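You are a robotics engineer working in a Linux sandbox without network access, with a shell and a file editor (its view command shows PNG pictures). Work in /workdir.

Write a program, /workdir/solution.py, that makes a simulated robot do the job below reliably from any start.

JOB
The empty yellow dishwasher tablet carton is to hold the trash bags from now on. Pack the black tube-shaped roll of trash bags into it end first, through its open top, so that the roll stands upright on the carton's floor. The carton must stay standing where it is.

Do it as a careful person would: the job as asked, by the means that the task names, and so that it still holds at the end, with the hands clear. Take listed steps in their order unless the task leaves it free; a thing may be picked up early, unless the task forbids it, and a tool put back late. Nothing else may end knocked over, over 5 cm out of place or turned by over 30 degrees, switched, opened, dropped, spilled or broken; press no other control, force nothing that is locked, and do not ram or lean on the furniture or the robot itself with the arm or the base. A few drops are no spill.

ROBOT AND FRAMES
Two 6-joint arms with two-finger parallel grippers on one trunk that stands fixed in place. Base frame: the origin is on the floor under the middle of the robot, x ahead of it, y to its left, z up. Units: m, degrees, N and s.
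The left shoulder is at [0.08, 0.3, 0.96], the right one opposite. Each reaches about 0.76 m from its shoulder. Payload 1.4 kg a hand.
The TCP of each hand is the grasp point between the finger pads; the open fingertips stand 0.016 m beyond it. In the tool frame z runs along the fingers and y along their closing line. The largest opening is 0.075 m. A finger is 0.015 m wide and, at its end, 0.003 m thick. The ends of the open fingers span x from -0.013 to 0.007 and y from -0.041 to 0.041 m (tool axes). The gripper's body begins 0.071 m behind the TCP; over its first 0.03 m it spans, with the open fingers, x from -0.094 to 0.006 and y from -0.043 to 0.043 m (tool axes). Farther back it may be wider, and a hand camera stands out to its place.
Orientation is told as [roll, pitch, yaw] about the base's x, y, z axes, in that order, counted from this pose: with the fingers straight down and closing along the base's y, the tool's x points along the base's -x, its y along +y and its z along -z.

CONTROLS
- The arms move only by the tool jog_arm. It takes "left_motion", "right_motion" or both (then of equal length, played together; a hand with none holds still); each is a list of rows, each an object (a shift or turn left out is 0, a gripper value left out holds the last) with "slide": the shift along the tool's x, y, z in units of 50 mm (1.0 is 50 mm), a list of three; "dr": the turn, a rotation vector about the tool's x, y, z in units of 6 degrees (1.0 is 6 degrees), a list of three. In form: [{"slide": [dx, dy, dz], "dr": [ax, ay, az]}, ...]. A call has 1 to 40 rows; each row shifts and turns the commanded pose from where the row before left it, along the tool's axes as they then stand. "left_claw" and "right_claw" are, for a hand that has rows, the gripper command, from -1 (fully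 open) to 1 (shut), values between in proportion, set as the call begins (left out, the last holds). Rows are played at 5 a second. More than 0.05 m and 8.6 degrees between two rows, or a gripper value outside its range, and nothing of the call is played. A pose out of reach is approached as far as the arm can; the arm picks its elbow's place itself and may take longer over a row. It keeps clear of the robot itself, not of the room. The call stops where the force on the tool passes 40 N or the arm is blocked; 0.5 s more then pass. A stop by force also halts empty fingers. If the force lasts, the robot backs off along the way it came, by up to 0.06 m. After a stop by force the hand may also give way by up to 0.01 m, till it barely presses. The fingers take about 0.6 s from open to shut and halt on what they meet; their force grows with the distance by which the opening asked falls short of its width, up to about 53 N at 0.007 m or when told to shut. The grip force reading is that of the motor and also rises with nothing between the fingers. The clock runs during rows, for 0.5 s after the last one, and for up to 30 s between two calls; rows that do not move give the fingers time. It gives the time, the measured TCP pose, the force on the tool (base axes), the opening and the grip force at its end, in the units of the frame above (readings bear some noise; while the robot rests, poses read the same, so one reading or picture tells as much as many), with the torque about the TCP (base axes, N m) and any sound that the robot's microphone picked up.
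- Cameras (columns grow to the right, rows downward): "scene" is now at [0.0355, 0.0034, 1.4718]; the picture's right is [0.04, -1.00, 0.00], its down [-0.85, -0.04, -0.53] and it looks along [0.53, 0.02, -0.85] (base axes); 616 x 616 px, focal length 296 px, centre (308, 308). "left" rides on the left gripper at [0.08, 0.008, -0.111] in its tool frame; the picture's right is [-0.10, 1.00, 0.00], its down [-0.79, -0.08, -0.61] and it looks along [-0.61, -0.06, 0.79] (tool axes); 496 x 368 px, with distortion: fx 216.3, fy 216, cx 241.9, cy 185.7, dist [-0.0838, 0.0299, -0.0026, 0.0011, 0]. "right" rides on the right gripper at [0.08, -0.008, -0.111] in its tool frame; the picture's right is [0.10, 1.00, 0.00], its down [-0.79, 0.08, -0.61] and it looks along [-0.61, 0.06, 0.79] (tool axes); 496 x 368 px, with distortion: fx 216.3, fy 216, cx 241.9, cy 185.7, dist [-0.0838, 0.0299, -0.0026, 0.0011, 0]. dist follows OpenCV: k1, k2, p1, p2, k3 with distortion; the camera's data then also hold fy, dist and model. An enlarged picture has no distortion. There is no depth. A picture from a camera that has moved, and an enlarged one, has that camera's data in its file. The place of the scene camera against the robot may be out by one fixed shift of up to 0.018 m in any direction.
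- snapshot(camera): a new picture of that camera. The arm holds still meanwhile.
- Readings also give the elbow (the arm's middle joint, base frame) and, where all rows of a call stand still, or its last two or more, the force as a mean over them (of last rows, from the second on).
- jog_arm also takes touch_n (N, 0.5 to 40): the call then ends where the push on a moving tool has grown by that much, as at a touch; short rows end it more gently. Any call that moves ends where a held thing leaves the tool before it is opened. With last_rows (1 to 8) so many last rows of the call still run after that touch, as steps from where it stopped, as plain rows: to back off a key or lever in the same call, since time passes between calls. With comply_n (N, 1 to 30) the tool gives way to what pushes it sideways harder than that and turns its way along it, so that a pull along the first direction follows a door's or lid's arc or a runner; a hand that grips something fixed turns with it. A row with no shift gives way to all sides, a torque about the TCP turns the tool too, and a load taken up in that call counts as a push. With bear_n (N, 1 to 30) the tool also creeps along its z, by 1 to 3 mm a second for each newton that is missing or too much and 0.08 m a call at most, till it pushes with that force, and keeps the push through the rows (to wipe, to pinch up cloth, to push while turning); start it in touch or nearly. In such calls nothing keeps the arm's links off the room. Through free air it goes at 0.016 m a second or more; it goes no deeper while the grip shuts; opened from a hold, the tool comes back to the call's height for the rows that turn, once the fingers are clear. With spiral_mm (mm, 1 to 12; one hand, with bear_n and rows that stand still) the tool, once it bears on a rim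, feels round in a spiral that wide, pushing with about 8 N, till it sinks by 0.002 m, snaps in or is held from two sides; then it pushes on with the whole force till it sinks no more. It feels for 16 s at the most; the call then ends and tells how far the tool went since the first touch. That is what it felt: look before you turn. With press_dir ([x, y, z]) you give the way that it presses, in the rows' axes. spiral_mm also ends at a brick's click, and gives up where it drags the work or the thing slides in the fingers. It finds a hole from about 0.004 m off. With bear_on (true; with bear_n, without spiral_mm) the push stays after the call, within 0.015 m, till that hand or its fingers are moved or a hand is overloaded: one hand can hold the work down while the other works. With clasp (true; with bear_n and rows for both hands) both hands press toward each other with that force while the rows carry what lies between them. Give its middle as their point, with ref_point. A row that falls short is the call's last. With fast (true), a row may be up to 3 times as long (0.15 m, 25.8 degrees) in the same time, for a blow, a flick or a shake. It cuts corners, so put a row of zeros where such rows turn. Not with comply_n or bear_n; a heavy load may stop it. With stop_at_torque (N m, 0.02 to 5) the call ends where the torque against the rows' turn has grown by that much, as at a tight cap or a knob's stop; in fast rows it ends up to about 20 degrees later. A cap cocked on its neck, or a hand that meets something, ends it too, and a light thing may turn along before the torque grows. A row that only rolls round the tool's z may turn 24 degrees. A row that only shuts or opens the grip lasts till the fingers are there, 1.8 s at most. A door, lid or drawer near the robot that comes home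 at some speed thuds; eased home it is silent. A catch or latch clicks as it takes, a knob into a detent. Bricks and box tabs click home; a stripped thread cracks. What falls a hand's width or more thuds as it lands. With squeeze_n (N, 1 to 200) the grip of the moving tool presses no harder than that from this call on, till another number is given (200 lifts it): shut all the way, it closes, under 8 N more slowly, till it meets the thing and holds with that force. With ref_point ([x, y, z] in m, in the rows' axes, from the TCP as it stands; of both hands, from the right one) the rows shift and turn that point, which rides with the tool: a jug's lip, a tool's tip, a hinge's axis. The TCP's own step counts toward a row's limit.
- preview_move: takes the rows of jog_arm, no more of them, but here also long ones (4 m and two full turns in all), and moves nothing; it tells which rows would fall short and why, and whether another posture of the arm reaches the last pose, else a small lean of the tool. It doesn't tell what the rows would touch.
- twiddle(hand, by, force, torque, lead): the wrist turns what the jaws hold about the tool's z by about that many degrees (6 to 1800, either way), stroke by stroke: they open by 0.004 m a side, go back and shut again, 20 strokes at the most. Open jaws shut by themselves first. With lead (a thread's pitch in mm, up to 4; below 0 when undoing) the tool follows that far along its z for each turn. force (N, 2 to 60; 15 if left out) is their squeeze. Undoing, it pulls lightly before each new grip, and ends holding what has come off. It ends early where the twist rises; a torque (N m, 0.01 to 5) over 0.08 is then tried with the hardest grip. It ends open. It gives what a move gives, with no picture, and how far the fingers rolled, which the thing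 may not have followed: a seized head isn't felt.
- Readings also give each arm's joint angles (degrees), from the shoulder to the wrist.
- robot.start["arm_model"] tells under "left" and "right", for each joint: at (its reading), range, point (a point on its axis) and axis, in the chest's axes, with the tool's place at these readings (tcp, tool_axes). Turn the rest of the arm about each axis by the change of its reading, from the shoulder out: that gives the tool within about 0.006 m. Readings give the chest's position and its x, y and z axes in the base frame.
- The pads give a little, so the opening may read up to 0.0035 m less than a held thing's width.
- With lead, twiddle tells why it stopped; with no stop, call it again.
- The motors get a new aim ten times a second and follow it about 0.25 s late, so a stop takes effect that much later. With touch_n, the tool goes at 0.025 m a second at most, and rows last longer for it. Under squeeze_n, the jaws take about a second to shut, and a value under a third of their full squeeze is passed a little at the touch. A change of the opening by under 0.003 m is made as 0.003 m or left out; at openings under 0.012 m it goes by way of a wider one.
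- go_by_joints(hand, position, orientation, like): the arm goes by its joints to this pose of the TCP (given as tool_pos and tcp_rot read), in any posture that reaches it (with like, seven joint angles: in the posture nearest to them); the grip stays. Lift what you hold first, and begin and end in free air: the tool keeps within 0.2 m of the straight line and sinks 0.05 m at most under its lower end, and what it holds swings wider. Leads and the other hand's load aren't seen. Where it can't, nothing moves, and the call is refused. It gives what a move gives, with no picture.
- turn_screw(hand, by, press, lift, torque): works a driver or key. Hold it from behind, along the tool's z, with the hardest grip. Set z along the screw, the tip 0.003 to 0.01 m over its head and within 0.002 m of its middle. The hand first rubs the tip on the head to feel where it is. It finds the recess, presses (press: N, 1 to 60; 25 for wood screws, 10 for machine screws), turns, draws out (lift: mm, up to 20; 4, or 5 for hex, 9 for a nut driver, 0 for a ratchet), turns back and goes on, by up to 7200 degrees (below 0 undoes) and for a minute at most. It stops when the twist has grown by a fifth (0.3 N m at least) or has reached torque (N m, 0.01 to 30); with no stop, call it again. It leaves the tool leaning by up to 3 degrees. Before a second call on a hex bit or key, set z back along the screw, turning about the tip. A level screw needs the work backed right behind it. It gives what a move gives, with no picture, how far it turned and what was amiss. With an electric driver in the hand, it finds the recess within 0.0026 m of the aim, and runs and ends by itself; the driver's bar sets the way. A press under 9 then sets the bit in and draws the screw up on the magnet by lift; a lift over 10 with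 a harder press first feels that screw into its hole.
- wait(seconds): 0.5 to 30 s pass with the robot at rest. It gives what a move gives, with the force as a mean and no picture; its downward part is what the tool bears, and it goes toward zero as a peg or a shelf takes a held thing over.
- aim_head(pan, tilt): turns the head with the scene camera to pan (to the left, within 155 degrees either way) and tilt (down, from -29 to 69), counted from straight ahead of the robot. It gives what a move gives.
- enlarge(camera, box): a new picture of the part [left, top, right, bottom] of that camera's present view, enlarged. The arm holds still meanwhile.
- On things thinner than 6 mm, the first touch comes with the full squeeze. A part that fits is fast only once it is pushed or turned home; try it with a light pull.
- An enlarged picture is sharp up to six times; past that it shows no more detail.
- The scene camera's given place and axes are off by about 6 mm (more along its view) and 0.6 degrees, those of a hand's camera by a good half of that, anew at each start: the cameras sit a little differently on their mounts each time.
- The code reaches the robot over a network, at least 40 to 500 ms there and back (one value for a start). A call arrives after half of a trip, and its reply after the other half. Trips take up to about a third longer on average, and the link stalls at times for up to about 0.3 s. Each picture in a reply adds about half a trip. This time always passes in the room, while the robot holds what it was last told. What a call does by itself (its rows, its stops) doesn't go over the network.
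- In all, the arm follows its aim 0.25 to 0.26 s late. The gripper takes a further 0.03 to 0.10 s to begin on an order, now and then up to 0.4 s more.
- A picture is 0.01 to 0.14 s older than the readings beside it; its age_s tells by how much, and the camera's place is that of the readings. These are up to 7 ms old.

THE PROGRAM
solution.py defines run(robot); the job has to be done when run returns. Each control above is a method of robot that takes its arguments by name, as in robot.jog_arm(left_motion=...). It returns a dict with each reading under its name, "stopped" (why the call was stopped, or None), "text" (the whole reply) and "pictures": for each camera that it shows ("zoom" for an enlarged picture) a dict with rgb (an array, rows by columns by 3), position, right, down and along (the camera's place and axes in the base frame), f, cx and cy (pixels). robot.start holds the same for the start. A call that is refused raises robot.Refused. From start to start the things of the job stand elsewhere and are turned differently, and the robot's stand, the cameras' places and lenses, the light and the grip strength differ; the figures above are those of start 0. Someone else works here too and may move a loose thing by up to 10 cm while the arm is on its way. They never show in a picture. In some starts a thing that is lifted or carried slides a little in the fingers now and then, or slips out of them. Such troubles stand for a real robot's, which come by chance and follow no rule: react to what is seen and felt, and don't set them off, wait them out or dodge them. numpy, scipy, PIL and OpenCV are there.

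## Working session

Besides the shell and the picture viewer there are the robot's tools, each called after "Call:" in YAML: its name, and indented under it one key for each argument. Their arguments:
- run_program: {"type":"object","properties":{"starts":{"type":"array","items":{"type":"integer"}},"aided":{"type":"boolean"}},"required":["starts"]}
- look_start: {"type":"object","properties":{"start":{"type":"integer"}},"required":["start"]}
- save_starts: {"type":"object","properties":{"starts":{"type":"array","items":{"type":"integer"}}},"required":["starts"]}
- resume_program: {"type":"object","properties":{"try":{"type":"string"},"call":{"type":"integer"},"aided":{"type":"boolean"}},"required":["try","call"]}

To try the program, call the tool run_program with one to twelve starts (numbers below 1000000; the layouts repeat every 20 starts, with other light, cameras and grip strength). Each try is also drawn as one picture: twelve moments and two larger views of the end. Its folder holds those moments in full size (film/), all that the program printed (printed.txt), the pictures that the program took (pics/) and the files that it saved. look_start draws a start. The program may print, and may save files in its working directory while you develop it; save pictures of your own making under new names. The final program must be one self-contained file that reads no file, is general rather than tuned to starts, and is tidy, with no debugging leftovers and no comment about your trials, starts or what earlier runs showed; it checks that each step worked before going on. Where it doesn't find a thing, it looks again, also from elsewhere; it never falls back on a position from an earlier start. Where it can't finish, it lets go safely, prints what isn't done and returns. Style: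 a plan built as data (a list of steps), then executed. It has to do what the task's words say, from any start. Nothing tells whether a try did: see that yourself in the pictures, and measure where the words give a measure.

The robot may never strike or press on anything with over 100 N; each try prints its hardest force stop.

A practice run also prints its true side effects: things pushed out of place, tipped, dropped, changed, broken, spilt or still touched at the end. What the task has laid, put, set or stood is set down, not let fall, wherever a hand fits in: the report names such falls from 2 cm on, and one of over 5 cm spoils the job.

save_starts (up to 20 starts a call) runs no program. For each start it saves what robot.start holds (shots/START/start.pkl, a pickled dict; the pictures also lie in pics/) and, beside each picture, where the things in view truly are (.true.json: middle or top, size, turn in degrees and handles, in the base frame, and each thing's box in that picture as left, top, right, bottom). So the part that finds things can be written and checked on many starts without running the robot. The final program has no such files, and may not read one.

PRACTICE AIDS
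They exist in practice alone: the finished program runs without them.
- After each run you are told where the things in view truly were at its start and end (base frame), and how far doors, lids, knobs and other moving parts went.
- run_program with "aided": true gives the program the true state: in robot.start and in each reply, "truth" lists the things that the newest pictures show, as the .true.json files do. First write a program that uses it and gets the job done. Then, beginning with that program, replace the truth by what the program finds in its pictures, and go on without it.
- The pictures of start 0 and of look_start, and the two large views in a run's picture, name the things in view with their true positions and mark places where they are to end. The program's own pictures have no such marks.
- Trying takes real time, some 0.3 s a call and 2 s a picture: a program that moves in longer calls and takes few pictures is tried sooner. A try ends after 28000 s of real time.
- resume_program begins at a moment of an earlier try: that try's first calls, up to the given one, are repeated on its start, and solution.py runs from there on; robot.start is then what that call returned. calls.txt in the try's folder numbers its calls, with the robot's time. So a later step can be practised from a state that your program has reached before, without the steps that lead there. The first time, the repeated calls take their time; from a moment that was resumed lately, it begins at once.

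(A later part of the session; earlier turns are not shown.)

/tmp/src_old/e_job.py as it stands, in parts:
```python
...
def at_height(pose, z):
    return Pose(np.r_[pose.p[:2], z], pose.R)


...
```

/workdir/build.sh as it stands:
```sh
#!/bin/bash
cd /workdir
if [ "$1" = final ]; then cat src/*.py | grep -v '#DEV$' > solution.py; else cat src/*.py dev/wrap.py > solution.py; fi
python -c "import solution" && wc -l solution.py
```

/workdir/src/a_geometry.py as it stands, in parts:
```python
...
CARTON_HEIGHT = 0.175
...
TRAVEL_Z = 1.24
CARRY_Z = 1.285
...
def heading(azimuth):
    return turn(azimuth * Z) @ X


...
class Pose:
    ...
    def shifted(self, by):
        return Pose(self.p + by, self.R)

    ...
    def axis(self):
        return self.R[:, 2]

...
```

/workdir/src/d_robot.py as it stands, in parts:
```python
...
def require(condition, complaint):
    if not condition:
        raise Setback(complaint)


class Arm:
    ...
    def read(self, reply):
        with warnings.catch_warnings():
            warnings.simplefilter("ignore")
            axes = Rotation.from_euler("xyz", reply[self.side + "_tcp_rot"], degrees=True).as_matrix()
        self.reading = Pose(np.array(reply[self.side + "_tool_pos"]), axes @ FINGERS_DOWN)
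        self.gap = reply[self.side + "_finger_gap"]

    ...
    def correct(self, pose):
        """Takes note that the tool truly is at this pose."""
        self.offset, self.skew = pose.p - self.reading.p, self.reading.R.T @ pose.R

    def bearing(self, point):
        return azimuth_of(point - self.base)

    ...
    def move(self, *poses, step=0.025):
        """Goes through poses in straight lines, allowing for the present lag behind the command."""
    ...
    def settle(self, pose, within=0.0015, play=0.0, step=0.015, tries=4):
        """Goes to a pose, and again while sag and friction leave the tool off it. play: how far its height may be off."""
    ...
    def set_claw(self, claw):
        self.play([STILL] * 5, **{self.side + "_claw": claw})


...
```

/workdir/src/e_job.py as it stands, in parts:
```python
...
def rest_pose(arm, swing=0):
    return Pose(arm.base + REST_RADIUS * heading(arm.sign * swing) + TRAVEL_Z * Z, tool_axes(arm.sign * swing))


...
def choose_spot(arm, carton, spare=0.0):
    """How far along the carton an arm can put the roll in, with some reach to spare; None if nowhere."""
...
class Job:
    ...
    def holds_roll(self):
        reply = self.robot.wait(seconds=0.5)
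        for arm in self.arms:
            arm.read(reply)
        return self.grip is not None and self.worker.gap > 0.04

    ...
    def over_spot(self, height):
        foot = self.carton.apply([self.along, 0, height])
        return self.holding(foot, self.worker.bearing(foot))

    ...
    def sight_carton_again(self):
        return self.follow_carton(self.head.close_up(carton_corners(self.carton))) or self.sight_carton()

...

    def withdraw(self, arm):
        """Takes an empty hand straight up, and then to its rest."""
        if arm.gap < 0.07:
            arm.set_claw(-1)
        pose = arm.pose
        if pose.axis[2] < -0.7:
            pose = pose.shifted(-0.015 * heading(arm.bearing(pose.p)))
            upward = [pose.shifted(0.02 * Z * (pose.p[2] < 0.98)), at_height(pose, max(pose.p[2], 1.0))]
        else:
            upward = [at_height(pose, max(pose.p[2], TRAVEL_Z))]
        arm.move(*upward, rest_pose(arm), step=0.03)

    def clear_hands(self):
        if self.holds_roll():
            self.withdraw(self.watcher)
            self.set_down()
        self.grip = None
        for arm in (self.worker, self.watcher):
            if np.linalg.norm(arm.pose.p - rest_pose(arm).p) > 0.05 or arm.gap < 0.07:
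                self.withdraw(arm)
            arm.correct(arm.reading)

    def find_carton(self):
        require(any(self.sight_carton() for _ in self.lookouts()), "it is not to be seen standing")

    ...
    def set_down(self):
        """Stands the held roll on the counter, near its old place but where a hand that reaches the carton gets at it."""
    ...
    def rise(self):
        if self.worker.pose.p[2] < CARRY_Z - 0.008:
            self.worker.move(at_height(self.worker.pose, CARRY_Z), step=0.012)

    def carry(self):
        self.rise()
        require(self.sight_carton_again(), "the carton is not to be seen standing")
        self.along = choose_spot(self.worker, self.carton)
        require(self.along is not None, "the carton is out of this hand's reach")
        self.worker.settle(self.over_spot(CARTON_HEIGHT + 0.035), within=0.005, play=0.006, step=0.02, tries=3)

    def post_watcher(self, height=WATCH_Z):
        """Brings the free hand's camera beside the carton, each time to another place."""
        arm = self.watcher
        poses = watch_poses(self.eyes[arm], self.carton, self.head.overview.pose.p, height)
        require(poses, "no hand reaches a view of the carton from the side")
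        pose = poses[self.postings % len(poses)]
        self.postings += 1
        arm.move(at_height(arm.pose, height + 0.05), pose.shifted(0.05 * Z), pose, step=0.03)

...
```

```bash
cd /workdir && cat src/b_vision.py src/c_find.py; cat dev/wrap.py dev/stage_move.py
```

```text
# ---------------------------------------------------------------- fitting outlines to pictures

YELLOW, DARK, ANY, LABEL_END, BLACK_FACE = range(5)  # what an edge has on its inner side; the last is no edge
WORTH = np.array([1, 1, 0.3, 0.5, 0.4])  # of a point of each kind
SHRINK = 0.0003  # blur and gloss make things look about this much smaller
DISCORD = 0.003  # two views may disagree on a height by about this much
SEARCH_STAGES = [  # blur, poses kept, how far apart they lie, jitter for the next stage
    (0.005, 80, 0.2, 0.15), (0.003, 60, 0.2, 0.08), (0.002, 40, 0.2, 0.04), (0.0015, 30, 0.2, 0.02), (0.001, 6, 0.3, 0)]


def camera_pose(picture):
    axes = np.array([picture[k] for k in ("right", "down", "along")]).T
    return Pose(np.array(picture["position"]), Rotation.from_matrix(axes).as_matrix())


class View:
    """A picture without distortion, with its camera and what may hide things in it."""

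    def __init__(self, picture, pose, carton=None):
        rgb = cv2.GaussianBlur(picture["rgb"].astype(np.float32), (0, 0), 0.7)
        yellow = (rgb[..., :2].min(-1) - rgb[..., 2]) / (rgb[..., 1] + 20)
        brightness = np.log(rgb.mean(-1) + 20)
        self.features = np.dstack([brightness - np.percentile(brightness[::8, ::8], 70), np.clip((yellow - 0.2) / 0.5, 0, 1)])
        self.size = np.array(rgb.shape[1::-1])
        self.f, self.centre = picture["f"], np.array([picture["cx"], picture["cy"]])
        self.pose, self.carton = pose, carton
        self.ceiling = np.inf  # a hand hides what is higher

    def project(self, points):
        local = (points - self.pose.p) @ self.pose.R
        return self.centre + self.f * local[..., :2] / np.maximum(local[..., 2:], 1e-3)

    def shows(self, points):
        """Which points lie in the picture, under the ceiling and not behind a wall of the carton."""
        pixels = self.project(points)
        x, y = pixels[..., 0], pixels[..., 1]
        shown = (x > 3) & (y > 3) & (x < self.size[0] - 3) & (y < self.size[1] - 3) & (points[..., 2] < self.ceiling)
        if self.carton is None:
            return shown
        start = self.carton.inverse().apply(points)
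        ray = self.carton.inverse().apply(self.pose.p) - start
        middle, half = -start[..., :2] / (ray[..., :2] + 1e-9), CARTON_RIM / np.abs(ray[..., :2] + 1e-9)
        enter = np.maximum(middle[..., 0] - half[..., 0], middle[..., 1] - half[..., 1])
        leave = np.minimum(middle[..., 0] + half[..., 0], middle[..., 1] + half[..., 1])
        for t in (enter, leave):
            shown &= (enter > leave) | (t < 0) | (start[..., 2] + t * ray[..., 2] > CARTON_HEIGHT + 0.003)
        return shown

    def sample(self, pixels):
        """Log brightness and yellowness at an array of pixels."""
        where = (pixels - 0.5).astype(np.float32)
        return cv2.remap(self.features, where, None, cv2.INTER_LINEAR, borderMode=cv2.BORDER_REPLICATE)

    def outline(self, model, pose):
        return model(pose.inverse().apply(self.pose.p))


@dataclass
class Outline:
    """Points on a thing's visible edges, in its own frame, with the way out of each edge."""
    points: np.ndarray
    outward: np.ndarray
    kinds: np.ndarray

    @staticmethod
    def of(curves, eye):
        """Curves are (points, roughly outward, kind); eye is the camera's place."""
        points, outward, kinds = [], [], []
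        for curve, rough, kind in curves:
            across = unit(np.cross(np.gradient(curve, axis=0), curve - eye))
            points.append(curve)
            outward.append(across * np.sign((across * rough).sum(-1, keepdims=True)))
            kinds.append(np.full(len(curve), kind))
        return Outline(*map(np.concatenate, (points, outward, kinds)))


def carton_outline(eye):
    """The carton's edges that show from eye. Its frame: the middle of its foot, x along its length."""
    above = eye[2] > CARTON_HEIGHT + 0.02
    curves = []

    def add(name, mirror, outward, kind=YELLOW):
        curves.append((np.linspace(*CARTON_EDGES[name]) * mirror / 1000, outward, kind))

    def turned_to_eye(k, side):
        return (side * eye[k] - CARTON_BODY[k]) / np.linalg.norm(eye[:2])

    for s in (1, -1):
        for name, face in (("end", turned_to_eye(0, s)), ("side", turned_to_eye(1, s))):
            if face > 0.1 or above:
                add(name + " rim", [s, s, 1], Z, YELLOW if face > 0.1 else ANY)
            if face > 0.25:
                add(name + " foot", [s, s, 1], -Z)
        end = turned_to_eye(0, s)
        if end > 0.25:
            add("panel top", [s, s, 1], -Z)
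        for t in (1, -1):
            side, corner = turned_to_eye(1, t), np.array([s, t, 1])
            if end > (0.06 if side > 0 else 0.25):
                add("panel edge", corner, -t * Y)
            if end * side < 0 and max(end, side) > 0.15:
                name, outward = ("end", t * Y) if end > 0 else ("side", s * X)
                add(name + " flap", corner, outward)
                if max(end, side) > 0.25:
                    add("corner", corner, outward)
    return Outline.of(curves, eye)


def roll_outline(eye):
    """The roll's silhouette and its label's ends. Its frame: the middle of its foot, z along it."""
    toward = np.arctan2(eye[1], eye[0])
    graze = np.arccos(min(ROLL_RADIUS / (np.linalg.norm(eye[:2]) + 1e-9), 1))
    curves = []

    def spokes(angles):
        return np.stack([np.cos(toward + angles), np.sin(toward + angles), np.zeros_like(angles)], -1)

    for start, end, kind, count in ((0, ROLL_BAND[0], DARK, 13), (*ROLL_BAND, ANY, 16), (ROLL_BAND[1], ROLL_LENGTH, DARK, 14)):
        heights = np.linspace(start + 0.004, end - 0.004, count)[:, None]
        curves += [(ROLL_RADIUS * spoke + heights * Z, spoke, kind) for spoke in spokes(np.array([graze, -graze]))]
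        if kind == DARK:
            curves += [(ROLL_RADIUS * spoke + heights[1::2] * Z, spoke, BLACK_FACE) for spoke in spokes(np.array([-0.7, -0.25, 0.25, 0.7]))]
    for height, outward, bevel in ((0, -Z, 0), (ROLL_LENGTH, Z, ROLL_BEVEL)):
        rim = spokes(np.linspace(-1.2, 1.2, 25) + np.pi * ((eye - height * Z) @ outward > 0))
        curves.append((ROLL_RADIUS * rim + height * Z - bevel * (rim + outward), rim + outward, DARK))
    for height, outward in zip(ROLL_BAND, (Z, -Z)):
        curves.append((ROLL_RADIUS * spokes(np.linspace(-0.9, 0.9, 13)) + height * Z, outward, LABEL_END))
    return Outline.of(curves, eye)


def finger_outline(eye):
    """The edges of the open fingers as their own hand's camera shows them, in the tool frame."""
    curves = []
    for side in (1, -1):
        for start, end, count, outward in FINGER_EDGES:
            curve = np.linspace(start, end, count + 2)[1:-1]
            curves.append((curve * [1, side, 1], outward * [1, side, 1], DARK))
    return Outline.of(curves, eye)


def contrast(inner, outer, kinds):
    """How well the colours on the two sides of outline points suit their kinds of edge."""
    step = outer - inner
    gloss = np.minimum(-step[..., 0], -0.3 - inner[..., 0])  # glossy black is lighter than a shadow behind it
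    black = -0.5 - (inner + outer)[..., 0] / 2
    return np.choose(kinds, [-step[..., 1], np.maximum(step[..., 0], gloss), np.abs(step[..., 0]), step[..., 0], black])


def scores(view, outline, places, axes, blur):
    """The mean contrast along the visible part of an outline for many poses, taken blur metres to each side of it."""
    def placed(points):
        return points @ axes.transpose(0, 2, 1) + places[:, None]

    inner, outer = (view.sample(view.project(placed(outline.points + side * outline.outward))) for side in (-blur, blur))
    weights = view.shows(placed(outline.points)) * WORTH[outline.kinds]
    return (np.tanh(2.5 * contrast(inner, outer, outline.kinds)) * weights).sum(1) / (weights.sum(1) + 15)


def likeness(view, model, pose):
    return float(scores(view, view.outline(model, pose), pose.p[None], pose.R[None], 0.002)[0])


def distinct(merits, points, apart, count):
    """The indices of the best few points that lie apart from each other."""
    left, chosen = np.argsort(-merits), []
    while len(chosen) < count and len(left):
        chosen.append(left[0])
        left = left[np.linalg.norm(points[left] - points[left[0]], axis=1) > apart]
    return chosen


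def search(views, model, guess, spread, pivot, count):
    """A few poses round a guess whose outlines show well."""
    rng = np.random.default_rng(0)
    outlines = [view.outline(model, guess) for view in views]
    extents = np.r_[spread[:3], 0.1 * np.radians(spread[3:])]  # how far each freedom moves the outline
    steps = rng.uniform(-1, 1, (count, 6))
    for blur, kept, apart, jitter in SEARCH_STAGES:
        axes = guess.R @ turn(steps[:, 3:] * spread[3:])
        places = guess.apply(pivot) + np.einsum("nij,nj->ni", axes, steps[:, :3] * spread[:3] - pivot)
        merits = sum(scores(view, outline, places, axes, blur) for view, outline in zip(views, outlines))
        best = distinct(merits, steps * extents / extents.max(), apart, kept)
        steps = np.repeat(steps[best], 25, axis=0)
        steps = np.clip(steps + rng.normal(0, jitter, steps.shape), -1.2, 1.2)
        steps[::3, 2] = rng.uniform(-1, 1, len(steps[::3]))  # long edges tell nothing of a shift along them
    return [Pose(places[k], axes[k]) for k in best]


class Edges:
    """The edges in a picture that lie across a predicted outline, up to reach metres from it."""

    def __init__(self, view, model, pose, reach):
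        outline = view.outline(model, pose)
        points = pose.apply(outline.points)
        pixels = view.project(points)
        scale = view.f / np.linalg.norm(points - view.pose.p, axis=1)
        normals = unit(view.project(pose.apply(outline.points + 0.001 * outline.outward)) - pixels)
        along = normals[:, ::-1] * [1, -1] * scale[:, None]
        half = max(5, int(2 * reach * scale.mean()))
        offsets = np.arange(-half - 3, half + 4) / 2
        across = pixels[:, None] + offsets[:, None] * normals[:, None]
        profile = np.mean([view.sample(across + k * along[:, None]) for k in np.linspace(-0.002, 0.002, 5)], axis=0)
        strength = contrast(profile[:, :-4], profile[:, 4:], outline.kinds[:, None])
        offsets = offsets[2:-2]
        peak = (strength * np.exp(-0.5 * (offsets / offsets[-1]) ** 2))[:, 1:-1].argmax(1) + 1
        left, top, right = (strength[np.arange(len(peak)), peak + k] for k in (-1, 0, 1))
        offset = offsets[peak] + 0.25 * np.clip((right - left) / np.maximum(2 * top - left - right, 1e-6), -1, 1)
        worth = view.shows(points) * (outline.kinds != BLACK_FACE) * WORTH[outline.kinds]
        top = top - np.maximum(np.percentile(strength, 25, axis=1), 0)  # a gradual change is no edge
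        good = (worth > 0) & (top > 0.04)
        self.view, self.shares = view, worth[good] / max(worth.sum(), 20)
        self.points, self.pixels = outline.points[good], (pixels + offset[:, None] * normals)[good]
        self.normals, self.weights = (normals / scale[:, None])[good], np.minimum(top[good] / 0.2, 1)
        self.blurred = (outline.kinds != ANY)[good]

    def misses(self, pose, shrink):
        """How far the edges lie inside the outline."""
        return ((self.view.project(pose.apply(self.points)) - self.pixels) * self.normals).sum(1) - shrink * self.blurred


@dataclass
class Fit:
    pose: Pose
    supports: list  # for each view, the share of the visible outline that lies within a millimetre of an edge
    likenesses: list  # for each view, how well the colours along the outline suit the thing

    @property
    def support(self):
        return np.mean(self.supports)

    @property
    def merit(self):
        return self.support + np.mean(self.likenesses)


def refine(views, model, guess, spread, pivot, start=None):
    """Fits a pose to the edges near it. spread: its doubt along and about its own axes at the pivot, in m and degrees."""
    spread = np.array(spread) + 1e-5

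    def pose_at(step):
        axes = guess.R @ turn(step[3:6] * spread[3:])
        return Pose(guess.apply(pivot + step[:3] * spread[:3]) - axes @ pivot, axes)

    def poses_in_views(step):
        pose, rises = pose_at(step), step[7::2]
        return [pose.shifted(DISCORD * (rise - rises.mean()) * Z) for rise in rises]

    def misses(step):
        return [e.misses(pose, SHRINK * shrink) for e, pose, shrink in zip(edges, poses_in_views(step), step[6::2])]

    first = guess.inverse() @ (start or guess)
    step = np.r_[np.r_[first.apply(pivot) - pivot, rotvec_of(first.R)] / spread, np.zeros(2 * len(views))]
    identity = np.eye(len(step))
    for reach, tolerance in ((0.005, 0.0015), (0.003, 0.0008), (0.002, 0.0005)):
        edges = [Edges(view, model, pose, reach) for view, pose in zip(views, poses_in_views(step))]
        trust = np.concatenate([e.weights for e in edges])
        slopes = np.array([np.concatenate(misses(step + d)) - np.concatenate(misses(step)) for d in 0.01 * identity]) / 0.01
        for _ in range(8):
            off = np.concatenate(misses(step))
            weighted = slopes * 0.5 * trust / (tolerance ** 2 + off ** 2)
            step = step - np.linalg.solve(weighted @ slopes.T + identity, weighted @ off + step)
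    supports = [e.shares[np.abs(m) < 0.001].sum() for m, e in zip(misses(step), edges)]
    return Fit(pose_at(step), supports, [likeness(view, model, pose_at(step)) for view in views])


def locate(views, model, guess, spread, pivot, count=3000):
    """Searches the whole spread round a guess, and gives the best fit."""
    def best(starts):
        return max((refine(views, model, guess, spread, pivot, start) for start in starts), key=lambda fit: fit.merit)

    spread = np.array(spread)
    fit = best([guess] + search(views, model, guess, spread, pivot, count))
    if fit.support > 0.75:
        return fit
    risen = (fit.pose.apply(pivot) - guess.apply(pivot)) @ fit.pose.axis  # perhaps only the long edges have been matched
    heights = np.linspace(-spread[2], spread[2], 1 + int(spread[2] / 0.004))
    fit = best([fit.pose] + [fit.pose.shifted((height - risen) * fit.pose.axis) for height in heights])
    return fit if fit.support > 0.7 else best([fit.pose] + search(views, model, fit.pose, spread / 2, pivot, count // 2))


# ---------------------------------------------------------------- finding things on the counter

def counter_spots(step, height):
    """A grid over the part of the counter that the arms reach."""
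    xs, ys = np.meshgrid(np.arange(0.26, 0.80, step), np.arange(-0.55, 0.60, step))
    return np.c_[xs.ravel(), ys.ravel(), np.full(xs.size, height)]


def facing(axes, places, eye):
    """Frames with the given z axes and x turned to the eye."""
    ys = unit(np.cross(axes, eye - places))
    return np.stack([np.cross(ys, axes), ys, np.broadcast_to(axes, ys.shape)], -1)


def likeliest(found, pivot, count):
    """The best few poses that are not the same thing. found: a list of (scores, places, axes)."""
    if not found:
        return []
    merits, places, axes = map(np.concatenate, zip(*found))
    return [Pose(places[k], axes[k]) for k in distinct(merits, places + axes @ pivot, 0.04, count) if merits[k] > 0.15]


def carton_guesses(view):
    """Where the carton may stand, likeliest first."""
    eye = view.pose.p
    spots = counter_spots(0.008, COUNTER_Z)
    front = spots + 0.05 * unit((eye - spots) * [1, 1, 0])
    yellow = view.sample(view.project(front[:, None] + np.linspace(0.1, 0.2, 8)[:, None] * Z))[..., 1]
    spots = spots[yellow.max(1) > 0.6]
    found = []
    for yaw in range(0, 180, 10) if len(spots) else ():
        axes = facing(Z, spots, eye) @ turn(yaw * Z)
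        outline = carton_outline(turn(-yaw * Z) @ [0.45, 0, eye[2] - COUNTER_Z])
        found.append((scores(view, outline, spots, axes, 0.006), spots, axes))
    return likeliest(found, CARTON_MIDDLE, 3)


def roll_guesses(view, counter_z, standing):
    """Where the roll may stand or lie, likeliest first."""
    eye = view.pose.p
    middles = counter_spots(0.006, counter_z + (ROLL_LENGTH / 2 if standing else ROLL_RADIUS))
    bare = np.median(view.sample(view.project(middles.reshape(-1, 1, 3)[::7]))[..., 0])
    found = []
    for axis in [Z] if standing else map(heading, range(0, 180, 8)):
        probes = middles[:, None] + np.array([0.05, 0.065, 0.08, -0.05, -0.065, -0.08])[:, None] * axis
        dark = view.sample(view.project(probes))[..., 0] < bare - 0.4
        spots = middles[(dark.sum(1) >= 2) & ((view.shows(probes) & ~dark).sum(1) <= 2)]
        if len(spots):
            axes = facing(axis, spots, eye)
            places = spots - axes @ ROLL_MIDDLE
            outline = roll_outline(np.mean((eye - places)[:, None] @ axes, axis=(0, 1)))
            found.append((scores(view, outline, places, axes, 0.006), places, axes))
    return likeliest(found, ROLL_MIDDLE, 4)


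import pickle, traceback, time as _time
np.set_printoptions(precision=1, suppress=True, linewidth=200)
OUT, LOG, KEPT, TRUE, CLOCK = [], [], [], {}, [0]
def _fmt(x):
    if isinstance(x, (float, np.floating)): return f"{x:.2f}"
    if isinstance(x, list): return "[" + " ".join(map(_fmt, x)) + "]"
    return str(x)
def trace(*a): OUT.append(f"{len(LOG):3d} {CLOCK[0]:5.1f} " + " ".join(map(_fmt, a)))
def keep(tag, view, model, pose):
    o = model(pose.inverse().apply(view.pose.p)); P = pose.apply(o.points)
    KEPT.append(dict(tag=tag, call=view.call, pixels=view.project(P)[view.shows(P)], pose=(pose.p, pose.R), cam=(view.pose.p, view.pose.R),
                     carton=None if view.carton is None else (view.carton.p, view.carton.R)))
def judge(job, roll):
    a, b = TRUE.get("roll of trash bags"), TRUE.get("dishwasher tablet box")
    if a and b and job.carton is not None:
        yaw = b["yaw"] + 180 * round((azimuth_of(job.carton.R[:, 0]) - b["yaw"]) / 180)
        true = Pose(np.array([*b["centre"][:2], .91]), turn(yaw * Z)).inverse().apply(a["centre"])
        trace("      TRUE mid", true * 1000, "error", (job.carton.inverse().apply(roll.apply(ROLL_MIDDLE)) - true) * 1000, "tilt", a["tilt"], roll.tilt, "box", b["centre"], b["tilt"])
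_view_init = View.__init__
def _init(self, *a, **k):
    _view_init(self, *a, **k); self.call = len(LOG) - 1
View.__init__ = _init
class Proxy:
    def __init__(self, robot): self._r = robot; self.start = robot.start; self.Refused = robot.Refused
    def __getattr__(self, name):
        def call(**k):
            r = getattr(self._r, name)(**k)
            e = {x: v for x, v in r.items() if x != "pictures"}
            e["pictures"] = {n: {**p, "rgb": cv2.imencode(".png", p["rgb"])[1]} for n, p in (r.get("pictures") or {}).items()}
            LOG.append((name, k, e)); CLOCK[0] = r.get("time_s", CLOCK[0])
            t = r.get("truth") or []
            for x in (t["things"] if isinstance(t, dict) else t): TRUE[x["name"]] = x
            return r
        return call
_run = _orig = run
def run(robot):
    try: _run(Proxy(robot))
    except Exception: trace(traceback.format_exc()); print(traceback.format_exc()[-600:])
    finally:
        open("out.txt", "w").write("\n".join(OUT) + "\n"); pickle.dump((LOG, KEPT), open("dev.pkl", "wb"))

def _run(robot):
    """Emulates moved things by spoiling what the program believes."""
    rng = np.random.default_rng(int(robot.start["left_tool_pos"][0] * 1e4 + robot.start["right_tool_pos"][0] * 1e4))
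    done = set()
    def spoil(name, what, lo, hi, limit):
        inner = getattr(Job, name)
        def wrapped(self, *a, **k):
            if name not in done:
                done.add(name)
                shift = rng.uniform(lo, hi) * heading(rng.uniform(*limit))
                old = getattr(self, what)
                setattr(self, what, Pose(old.p + shift, old.R @ turn(rng.uniform(-25, 25) * Z * (what == "carton"))))
                trace("STAGED", name, what, shift * 1000)
            return inner(self, *a, **k)
        for step in SURVEY + TAKE + PACK:
            if step.action is inner: step.action = wrapped
    spoil("choose_hand", "roll", 0.02, 0.06, (60, 200))
    again = Job.sight_carton_again
    def wrapped(self):
        found = again(self)
        if self.grip is not None and "c" not in done:
            done.add("c")
            shift = rng.uniform(0.03, 0.1) * heading(rng.uniform(70, 290))
            self.carton = Pose(self.carton.p + shift, self.carton.R @ turn(rng.uniform(-25, 25) * Z))
            trace("STAGED carton", shift * 1000)
        return found
    Job.sight_carton_again = wrapped
    _orig(robot)
```

```bash
cd /workdir && mkdir -p backup && cp -r src backup/src_before_carryfix && python - <<'EOF'
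import re
p='src/e_job.py'; s=open(p).read()
old=s[s.index("    def withdraw(self, arm):"):s.index("    def find_carton(self):")]
new='''    def withdraw(self, arm):
        """Takes an empty hand straight up, and then to its rest."""
        if arm.gap < 0.07:
            arm.set_claw(-1)
        pose = arm.pose
        if np.linalg.norm(pose.p - rest_pose(arm).p) < 0.05:
            return
        if pose.axis[2] < -0.7:
            pose = pose.shifted(-0.015 * heading(arm.bearing(pose.p)))
            upward = [pose.shifted(0.02 * Z * (pose.p[2] < 0.98)), at_height(pose, max(pose.p[2], 1.0))]
        else:
            upward = [at_height(pose, max(pose.p[2], TRAVEL_Z))]
        arm.move(*upward, rest_pose(arm), step=0.03)

    def clear_hands(self):
        if self.holds_roll():
            self.withdraw(self.watcher)
            self.set_down()
        self.grip = None
        for arm in (self.worker, self.watcher):
            self.withdraw(arm)
            arm.correct(arm.reading)

'''
s=s.replace(old,new)
old=s[s.index("    def carry(self):"):s.index("    def post_watcher(self")]
new='''    def carry(self):
        arm = self.worker
        self.rise()
        self.withdraw(self.watcher)
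        if not self.sight_carton_again():  # the working arm may hide it
            arm.move(at_height(rest_pose(arm, 20), CARRY_Z), step=0.02)
            require(self.sight_carton_again(), "the carton is not to be seen standing")
        self.along = choose_spot(arm, self.carton)
        require(self.along is not None, "the carton is out of this hand's reach")
        arm.settle(self.over_spot(CARTON_HEIGHT + 0.035), within=0.005, play=0.006, step=0.02, tries=3)

'''
s=s.replace(old,new)
open(p,'w').write(s)
EOF
./build.sh; ls; ls runs 2>/dev/null | tail -5; cat dev/summ.py
```

```text
1148 solution.py
backup
build.sh
dev
pics
runs
shots
solution.py
src
start0
014_start464
014_start465
014_start468
014_start478
014_start51243
import sys,glob,re,numpy as np
def nums(s): return [float(x) for x in re.findall(r'-?\d+\.?\d*',s)]
for d in sorted(glob.glob('/workdir/runs/'+sys.argv[1])):
    try: L=open(d+'/out.txt').read().split('\n')
    except FileNotFoundError: continue
    grips=[(nums(l)[1],nums(l)[2]) for l in L if '  grip [' in l]
    ch=[f"{t:.0f}s:{-x:.0f}" for k,(t,x) in enumerate(grips) if k==0 or abs(x-grips[k-1][1])>1.5]
    err=[nums(L[k+1].split('error')[1])[:3] for k,l in enumerate(L) if ' held [' in l and 'error' in L[k+1]]
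    held=[l for l in L if ' held [' in l]
    print(d.split('/')[-1],'grip',*ch,'until',grips[-1][0] if grips else None,'| ahead',sum(' ahead ' in l for l in L),'held',len(held),'sup',min([nums(l)[-2] for l in held] or [0]),min([nums(l)[-1] for l in held] or [0]),
      '| err',*( [np.round(np.mean(err,0),1),np.abs(err).max(0)] if err else []),'|',[l.strip()[9:] for l in L if 'SETBACK' in l])
```

View /workdir/start0/pics/000_scene.png

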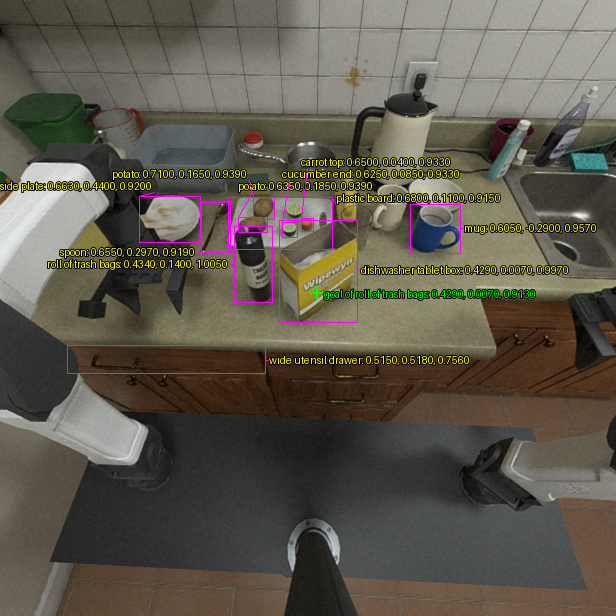

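Call:
run_program:
  starts: [1003,1014,1004,1023,1034,1001,1002,1005,1006,1007,1008,1009]

```text
start 1003: the program ran to its end; ended at 138 s after 80 calls; force stops 0; side effects: none; picture: runs/015_start1003/film.png
truly, at the start (base frame, m): roll of trash bags middle [0.447, 0.099, 1.005], turned -7.0 degrees; tab box top [0.553, -0.061, 0.913], turned 9.0 degrees; dishwasher tablet box middle [0.553, -0.061, 0.997], turned 9.0 degrees; cutlery drawer middle [0.619, -0.147, 0.758], slid to 0.0 (shut 0.0, open 0.42); wide utensil drawer middle [0.615, 0.468, 0.756], slid to 0.0 (shut 0.0, open 0.42); mug middle [0.705, -0.34, 0.957], turned -130.0 degrees; tumbler middle [0.71, -0.135, 0.956], turned -90.0 degrees
truly, at the end (base frame, m): roll of trash bags middle [0.537, -0.064, 1.008], turned -25.0 degrees; tab box top [0.553, -0.061, 0.913], turned 9.0 degrees; dishwasher tablet box middle [0.553, -0.061, 0.997], turned 9.0 degrees
truly, parts that move: cutlery drawer slides from 0 (shut) to 420 (open) mm: 0 at the start, 0 to 0 on the way, 0 at the end; wide utensil drawer slides from 0 (shut) to 420 (open) mm: 0 at the start, 0 to 0 on the way, 0 at the end
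Done: the roll stands in the carton.

start 1014: the program ran to its end; ended at 112 s after 69 calls; force stops 0; side effects: none; picture: runs/015_start1014/film.png
truly, at the start (base frame, m): roll of trash bags middle [0.581, 0.064, 1.005], turned 79.0 degrees; tab box top [0.447, -0.179, 0.913], turned -81.0 degrees; dishwasher tablet box middle [0.447, -0.179, 0.997], turned -81.0 degrees; cutlery drawer middle [0.569, -0.197, 0.758], slid to 0.0 (shut 0.0, open 0.42); wide utensil drawer middle [0.565, 0.418, 0.756], slid to 0.0 (shut 0.0, open 0.42); mug middle [0.655, -0.39, 0.957], turned -130.0 degrees; tumbler middle [0.66, -0.185, 0.956], turned -90.0 degrees; side plate middle [0.713, 0.34, 0.92], turned -90.0 degrees; potato middle [0.685, 0.085, 0.939], turned -70.0 degrees; mug middle [0.73, -0.27, 0.957], turned 140.0 degrees; spoon middle [0.705, 0.197, 0.919], turned -10.0 degrees
truly, at the end (base frame, m): roll of trash bags middle [0.447, -0.181, 1.008], turned 71.0 degrees; dishwasher tablet box middle [0.447, -0.179, 0.997], turned -81.0 degrees
truly, parts that move: cutlery drawer slides from 0 (shut) to 420 (open) mm: 0 at the start, 0 to 0 on the way, 0 at the end; wide utensil drawer slides from 0 (shut) to 420 (open) mm: 0 at the start, 0 to 0 on the way, 0 at the end
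Done: the roll stands in the carton.

start 1004: the program ran to its end; ended at 99 s after 70 calls; force stops 0; side effects: none; picture: runs/015_start1004/film.png
truly, at the start (base frame, m): roll of trash bags middle [0.46, 0.25, 1.005], turned 174.0 degrees; tab box top [0.506, -0.098, 0.913], turned -10.0 degrees; dishwasher tablet box middle [0.506, -0.098, 0.997], turned -10.0 degrees; wide utensil drawer middle [0.565, 0.468, 0.756], slid to 0.0 (shut 0.0, open 0.42); cutlery drawer middle [0.569, -0.147, 0.758], slid to 0.0 (shut 0.0, open 0.42); mug middle [0.655, -0.34, 0.957], turned -130.0 degrees; tumbler middle [0.66, -0.135, 0.956], turned -90.0 degrees; side plate middle [0.713, 0.39, 0.92], turned -90.0 degrees; mug middle [0.73, -0.22, 0.957], turned 140.0 degrees
truly, at the end (base frame, m): roll of trash bags middle [0.492, -0.094, 1.008], turned 141.0 degrees; tab box top [0.506, -0.098, 0.913], turned -10.0 degrees; dishwasher tablet box middle [0.506, -0.098, 0.997], turned -10.0 degrees; mug middle [0.655, -0.34, 0.957], turned -130.0 degrees
truly, parts that move: wide utensil drawer slides from 0 (shut) to 420 (open) mm: 0 at the start, 0 to 0 on the way, 0 at the end; cutlery drawer slides from 0 (shut) to 420 (open) mm: 0 at the start, 0 to 0 on the way, 0 at the end
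Done: the roll stands in the carton.

start 1023: the program ran to its end; ended at 114 s after 81 calls; force stops 0; side effects: none; picture: runs/015_start1023/film.png
truly, at the start (base frame, m): roll of trash bags middle [0.447, 0.099, 1.005], turned -7.0 degrees; tab box top [0.553, -0.061, 0.913], turned 9.0 degrees; dishwasher tablet box middle [0.553, -0.061, 0.997], turned 9.0 degrees; cutlery drawer middle [0.619, -0.147, 0.758], slid to 0.0 (shut 0.0, open 0.42); wide utensil drawer middle [0.615, 0.468, 0.756], slid to 0.0 (shut 0.0, open 0.42); mug middle [0.705, -0.34, 0.957], turned -130.0 degrees; tumbler middle [0.71, -0.135, 0.956], turned -90.0 degrees
truly, at the end (base frame, m): roll of trash bags middle [0.536, -0.066, 1.008], turned -22.0 degrees; tab box top [0.553, -0.061, 0.913], turned 9.0 degrees; dishwasher tablet box middle [0.553, -0.061, 0.997], turned 9.0 degrees
truly, parts that move: cutlery drawer slides from 0 (shut) to 420 (open) mm: 0 at the start, 0 to 0 on the way, 0 at the end; wide utensil drawer slides from 0 (shut) to 420 (open) mm: 0 at the start, 0 to 0 on the way, 0 at the end
Done: the roll stands in the carton.

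start 1034: the program ran to its end; ended at 109 s after 83 calls; force stops 0; side effects: none; picture: runs/015_start1034/film.png
truly, at the start (base frame, m): roll of trash bags middle [0.581, 0.064, 1.005], turned 79.0 degrees; tab box top [0.447, -0.179, 0.913], turned -81.0 degrees; dishwasher tablet box middle [0.447, -0.179, 0.997], turned -81.0 degrees; cutlery drawer middle [0.569, -0.197, 0.758], slid to 0.0 (shut 0.0, open 0.42); wide utensil drawer middle [0.565, 0.418, 0.756], slid to 0.0 (shut 0.0, open 0.42); mug middle [0.655, -0.39, 0.957], turned -130.0 degrees; tumbler middle [0.66, -0.185, 0.956], turned -90.0 degrees; side plate middle [0.713, 0.34, 0.92], turned -90.0 degrees; potato middle [0.685, 0.085, 0.939], turned -70.0 degrees; mug middle [0.73, -0.27, 0.957], turned 140.0 degrees; spoon middle [0.705, 0.197, 0.919], turned -10.0 degrees
truly, at the end (base frame, m): roll of trash bags middle [0.447, -0.182, 1.008], turned 77.0 degrees; dishwasher tablet box middle [0.447, -0.179, 0.997], turned -81.0 degrees; mug middle [0.655, -0.39, 0.957], turned -130.0 degrees
truly, parts that move: cutlery drawer slides from 0 (shut) to 420 (open) mm: 0 at the start, 0 to 0 on the way, 0 at the end; wide utensil drawer slides from 0 (shut) to 420 (open) mm: 0 at the start, 0 to 0 on the way, 0 at the end
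Done: the roll stands in the carton.

start 1001: the program ran to its end; ended at 93 s after 68 calls; force stops 0; side effects: none; picture: runs/015_start1001/film.png
truly, at the start (base frame, m): roll of trash bags middle [0.47, 0.281, 1.005], turned -5.0 degrees; tab box top [0.44, -0.057, 0.913], turned 124.0 degrees; dishwasher tablet box middle [0.44, -0.057, 0.997], turned 124.0 degrees; wide utensil drawer middle [0.565, 0.518, 0.756], slid to 0.0 (shut 0.0, open 0.42); cutlery drawer middle [0.569, -0.097, 0.758], slid to 0.0 (shut 0.0, open 0.42); mug middle [0.655, -0.29, 0.957], turned -130.0 degrees; tumbler middle [0.66, -0.085, 0.956], turned -90.0 degrees
truly, at the end (base frame, m): roll of trash bags middle [0.433, -0.047, 1.008], turned -47.0 degrees; tab box top [0.44, -0.057, 0.913], turned 124.0 degrees; dishwasher tablet box middle [0.44, -0.057, 0.997], turned 124.0 degrees
truly, parts that move: wide utensil drawer slides from 0 (shut) to 420 (open) mm: 0 at the start, 0 to 0 on the way, 0 at the end; cutlery drawer slides from 0 (shut) to 420 (open) mm: 0 at the start, 0 to 0 on the way, 0 at the end
Done: the roll stands in the carton.

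start 1002: the program ran to its end; ended at 105 s after 70 calls; force stops 0; side effects: none; picture: runs/015_start1002/film.png
truly, at the start (base frame, m): roll of trash bags middle [0.485, 0.121, 1.005], turned -49.0 degrees; tab box top [0.422, -0.085, 0.913], turned -47.0 degrees; dishwasher tablet box middle [0.422, -0.085, 0.997], turned -47.0 degrees; cutlery drawer middle [0.569, -0.147, 0.758], slid to 0.0 (shut 0.0, open 0.42); wide utensil drawer middle [0.565, 0.468, 0.756], slid to 0.0 (shut 0.0, open 0.42); mug middle [0.655, -0.34, 0.957], turned -130.0 degrees; tumbler middle [0.66, -0.135, 0.956], turned -90.0 degrees; potato middle [0.685, 0.135, 0.939], turned -70.0 degrees; side plate middle [0.713, 0.39, 0.92], turned -90.0 degrees; spoon middle [0.705, 0.247, 0.919], turned -10.0 degrees; mug middle [0.73, -0.22, 0.957], turned 140.0 degrees
truly, at the end (base frame, m): roll of trash bags middle [0.411, -0.07, 1.008], turned -73.0 degrees; tab box top [0.422, -0.085, 0.913], turned -46.0 degrees; dishwasher tablet box middle [0.422, -0.085, 0.997], turned -46.0 degrees
truly, parts that move: cutlery drawer slides from 0 (shut) to 420 (open) mm: 0 at the start, 0 to 0 on the way, 0 at the end; wide utensil drawer slides from 0 (shut) to 420 (open) mm: 0 at the start, 0 to 0 on the way, 0 at the end
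Done: the roll stands in the carton.

start 1005: the program ran to its end; ended at 98 s after 71 calls; force stops 0; side effects: none; picture: runs/015_start1005/film.png
truly, at the start (base frame, m): roll of trash bags middle [0.563, 0.018, 1.005], turned -94.0 degrees; tab box top [0.476, -0.06, 0.913], turned -90.0 degrees; cutlery drawer middle [0.569, -0.197, 0.758], slid to 0.0 (shut 0.0, open 0.42); dishwasher tablet box middle [0.476, -0.06, 0.997], turned -90.0 degrees; wide utensil drawer middle [0.565, 0.418, 0.756], slid to 0.0 (shut 0.0, open 0.42); mug middle [0.655, -0.39, 0.957], turned -130.0 degrees; tumbler middle [0.66, -0.185, 0.956], turned -90.0 degrees; side plate middle [0.713, 0.34, 0.92], turned -90.0 degrees; potato middle [0.685, 0.085, 0.939], turned -70.0 degrees; mug middle [0.73, -0.27, 0.957], turned 140.0 degrees; spoon middle [0.705, 0.197, 0.919], turned -10.0 degrees
truly, at the end (base frame, m): roll of trash bags middle [0.474, -0.047, 1.008], turned -45.0 degrees; dishwasher tablet box middle [0.476, -0.06, 0.997], turned -90.0 degrees
truly, parts that move: cutlery drawer slides from 0 (shut) to 420 (open) mm: 0 at the start, 0 to 0 on the way, 0 at the end; wide utensil drawer slides from 0 (shut) to 420 (open) mm: 0 at the start, 0 to 0 on the way, 0 at the end
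Done: the roll stands in the carton.

start 1006: the program ran to its end; ended at 103 s after 71 calls; force stops 0; side effects: none; picture: runs/015_start1006/film.png
truly, at the start (base frame, m): roll of trash bags middle [0.508, 0.3, 1.005], turned -47.0 degrees; tab box top [0.539, 0.057, 0.913], turned 80.0 degrees; dishwasher tablet box middle [0.539, 0.057, 0.997], turned 80.0 degrees; cutlery drawer middle [0.569, -0.097, 0.758], slid to 0.0 (shut 0.0, open 0.42); mug middle [0.655, -0.29, 0.957], turned -130.0 degrees; wide utensil drawer middle [0.565, 0.518, 0.756], slid to 0.0 (shut 0.0, open 0.42); potato middle [0.685, 0.185, 0.939], turned -70.0 degrees; tumbler middle [0.66, -0.085, 0.956], turned -90.0 degrees; spoon middle [0.705, 0.297, 0.919], turned -10.0 degrees; cucumber end middle [0.675, 0.085, 0.933], turned -90.0 degrees; side plate middle [0.713, 0.44, 0.92], turned -90.0 degrees
truly, at the end (base frame, m): roll of trash bags middle [0.54, 0.063, 1.008], turned -73.0 degrees; tab box top [0.539, 0.057, 0.913], turned 80.0 degrees; dishwasher tablet box middle [0.539, 0.057, 0.997], turned 80.0 degrees; mug middle [0.655, -0.29, 0.957], turned -130.0 degrees
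truly, parts that move: cutlery drawer slides from 0 (shut) to 420 (open) mm: 0 at the start, 0 to 0 on the way, 0 at the end; wide utensil drawer slides from 0 (shut) to 420 (open) mm: 0 at the start, 0 to 0 on the way, 0 at the end
Done: the roll stands in the carton.

start 1007: the program ran to its end; ended at 103 s after 74 calls; force stops 0; side effects: none; picture: runs/015_start1007/film.png
truly, at the start (base frame, m): roll of trash bags middle [0.454, 0.072, 1.005], turned 62.0 degrees; dishwasher tablet box middle [0.422, -0.141, 0.997], turned -127.0 degrees; cutlery drawer middle [0.569, -0.197, 0.758], slid to 0.0 (shut 0.0, open 0.42); wide utensil drawer middle [0.565, 0.418, 0.756], slid to 0.0 (shut 0.0, open 0.42); mug middle [0.655, -0.39, 0.957], turned -130.0 degrees; tumbler middle [0.66, -0.185, 0.956], turned -90.0 degrees; side plate middle [0.713, 0.34, 0.92], turned -90.0 degrees; potato middle [0.685, 0.085, 0.939], turned -70.0 degrees; mug middle [0.73, -0.27, 0.957], turned 140.0 degrees; spoon middle [0.705, 0.197, 0.919], turned -10.0 degrees
truly, at the end (base frame, m): roll of trash bags middle [0.417, -0.14, 1.008], turned 44.0 degrees; dishwasher tablet box middle [0.422, -0.141, 0.997], turned -127.0 degrees
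truly, parts that move: cutlery drawer slides from 0 (shut) to 420 (open) mm: 0 at the start, 0 to 0 on the way, 0 at the end; wide utensil drawer slides from 0 (shut) to 420 (open) mm: 0 at the start, 0 to 0 on the way, 0 at the end
Done: the roll stands in the carton.

start 1008: the program ran to its end; ended at 107 s after 78 calls; force stops 0; side effects: none; picture: runs/015_start1008/film.png
truly, at the start (base frame, m): roll of trash bags middle [0.491, 0.071, 1.005], turned -49.0 degrees; tab box top [0.507, -0.065, 0.913], turned -177.0 degrees; cutlery drawer middle [0.569, -0.247, 0.758], slid to 0.0 (shut 0.0, open 0.42); wide utensil drawer middle [0.565, 0.368, 0.756], slid to 0.0 (shut 0.0, open 0.42); dishwasher tablet box middle [0.507, -0.065, 0.997], turned -177.0 degrees; tumbler middle [0.66, -0.235, 0.956], turned -90.0 degrees; mug middle [0.655, -0.44, 0.957], turned -130.0 degrees; side plate middle [0.713, 0.29, 0.92], turned -90.0 degrees; cucumber end middle [0.675, -0.065, 0.933], turned -90.0 degrees; carrot top middle [0.7, -0.11, 0.933], turned -90.0 degrees; mug middle [0.73, -0.32, 0.957], turned 140.0 degrees
truly, at the end (base frame, m): roll of trash bags middle [0.496, -0.062, 1.008], turned -61.0 degrees; tab box top [0.507, -0.065, 0.913], turned -177.0 degrees; dishwasher tablet box middle [0.507, -0.065, 0.997], turned -177.0 degrees
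truly, parts that move: cutlery drawer slides from 0 (shut) to 420 (open) mm: 0 at the start, 0 to 0 on the way, 0 at the end; wide utensil drawer slides from 0 (shut) to 420 (open) mm: 0 at the start, 0 to 0 on the way, 0 at the end
Done: the roll stands in the carton.

start 1009: the program ran to its end; ended at 92 s after 65 calls; force stops 0; side effects: none; picture: runs/015_start1009/film.png
truly, at the start (base frame, m): roll of trash bags middle [0.538, 0.203, 1.005], turned -47.0 degrees; tab box top [0.414, -0.074, 0.913], turned -114.0 degrees; dishwasher tablet box middle [0.414, -0.074, 0.997], turned -114.0 degrees; cutlery drawer middle [0.569, -0.097, 0.758], slid to 0.0 (shut 0.0, open 0.42); wide utensil drawer middle [0.565, 0.518, 0.756], slid to 0.0 (shut 0.0, open 0.42); mug middle [0.655, -0.29, 0.957], turned -130.0 degrees; potato middle [0.685, 0.185, 0.939], turned -70.0 degrees; tumbler middle [0.66, -0.085, 0.956], turned -90.0 degrees; cucumber end middle [0.675, 0.085, 0.933], turned -90.0 degrees; spoon middle [0.705, 0.297, 0.919], turned -10.0 degrees; side plate middle [0.713, 0.44, 0.92], turned -90.0 degrees
truly, at the end (base frame, m): roll of trash bags middle [0.423, -0.066, 1.008], turned -81.0 degrees; dishwasher tablet box middle [0.414, -0.074, 0.997], turned -114.0 degrees
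truly, parts that move: cutlery drawer slides from 0 (shut) to 420 (open) mm: 0 at the start, 0 to 0 on the way, 0 at the end; wide utensil drawer slides from 0 (shut) to 420 (open) mm: 0 at the start, 0 to 0 on the way, 0 at the end
Done: the roll stands in the carton.
```

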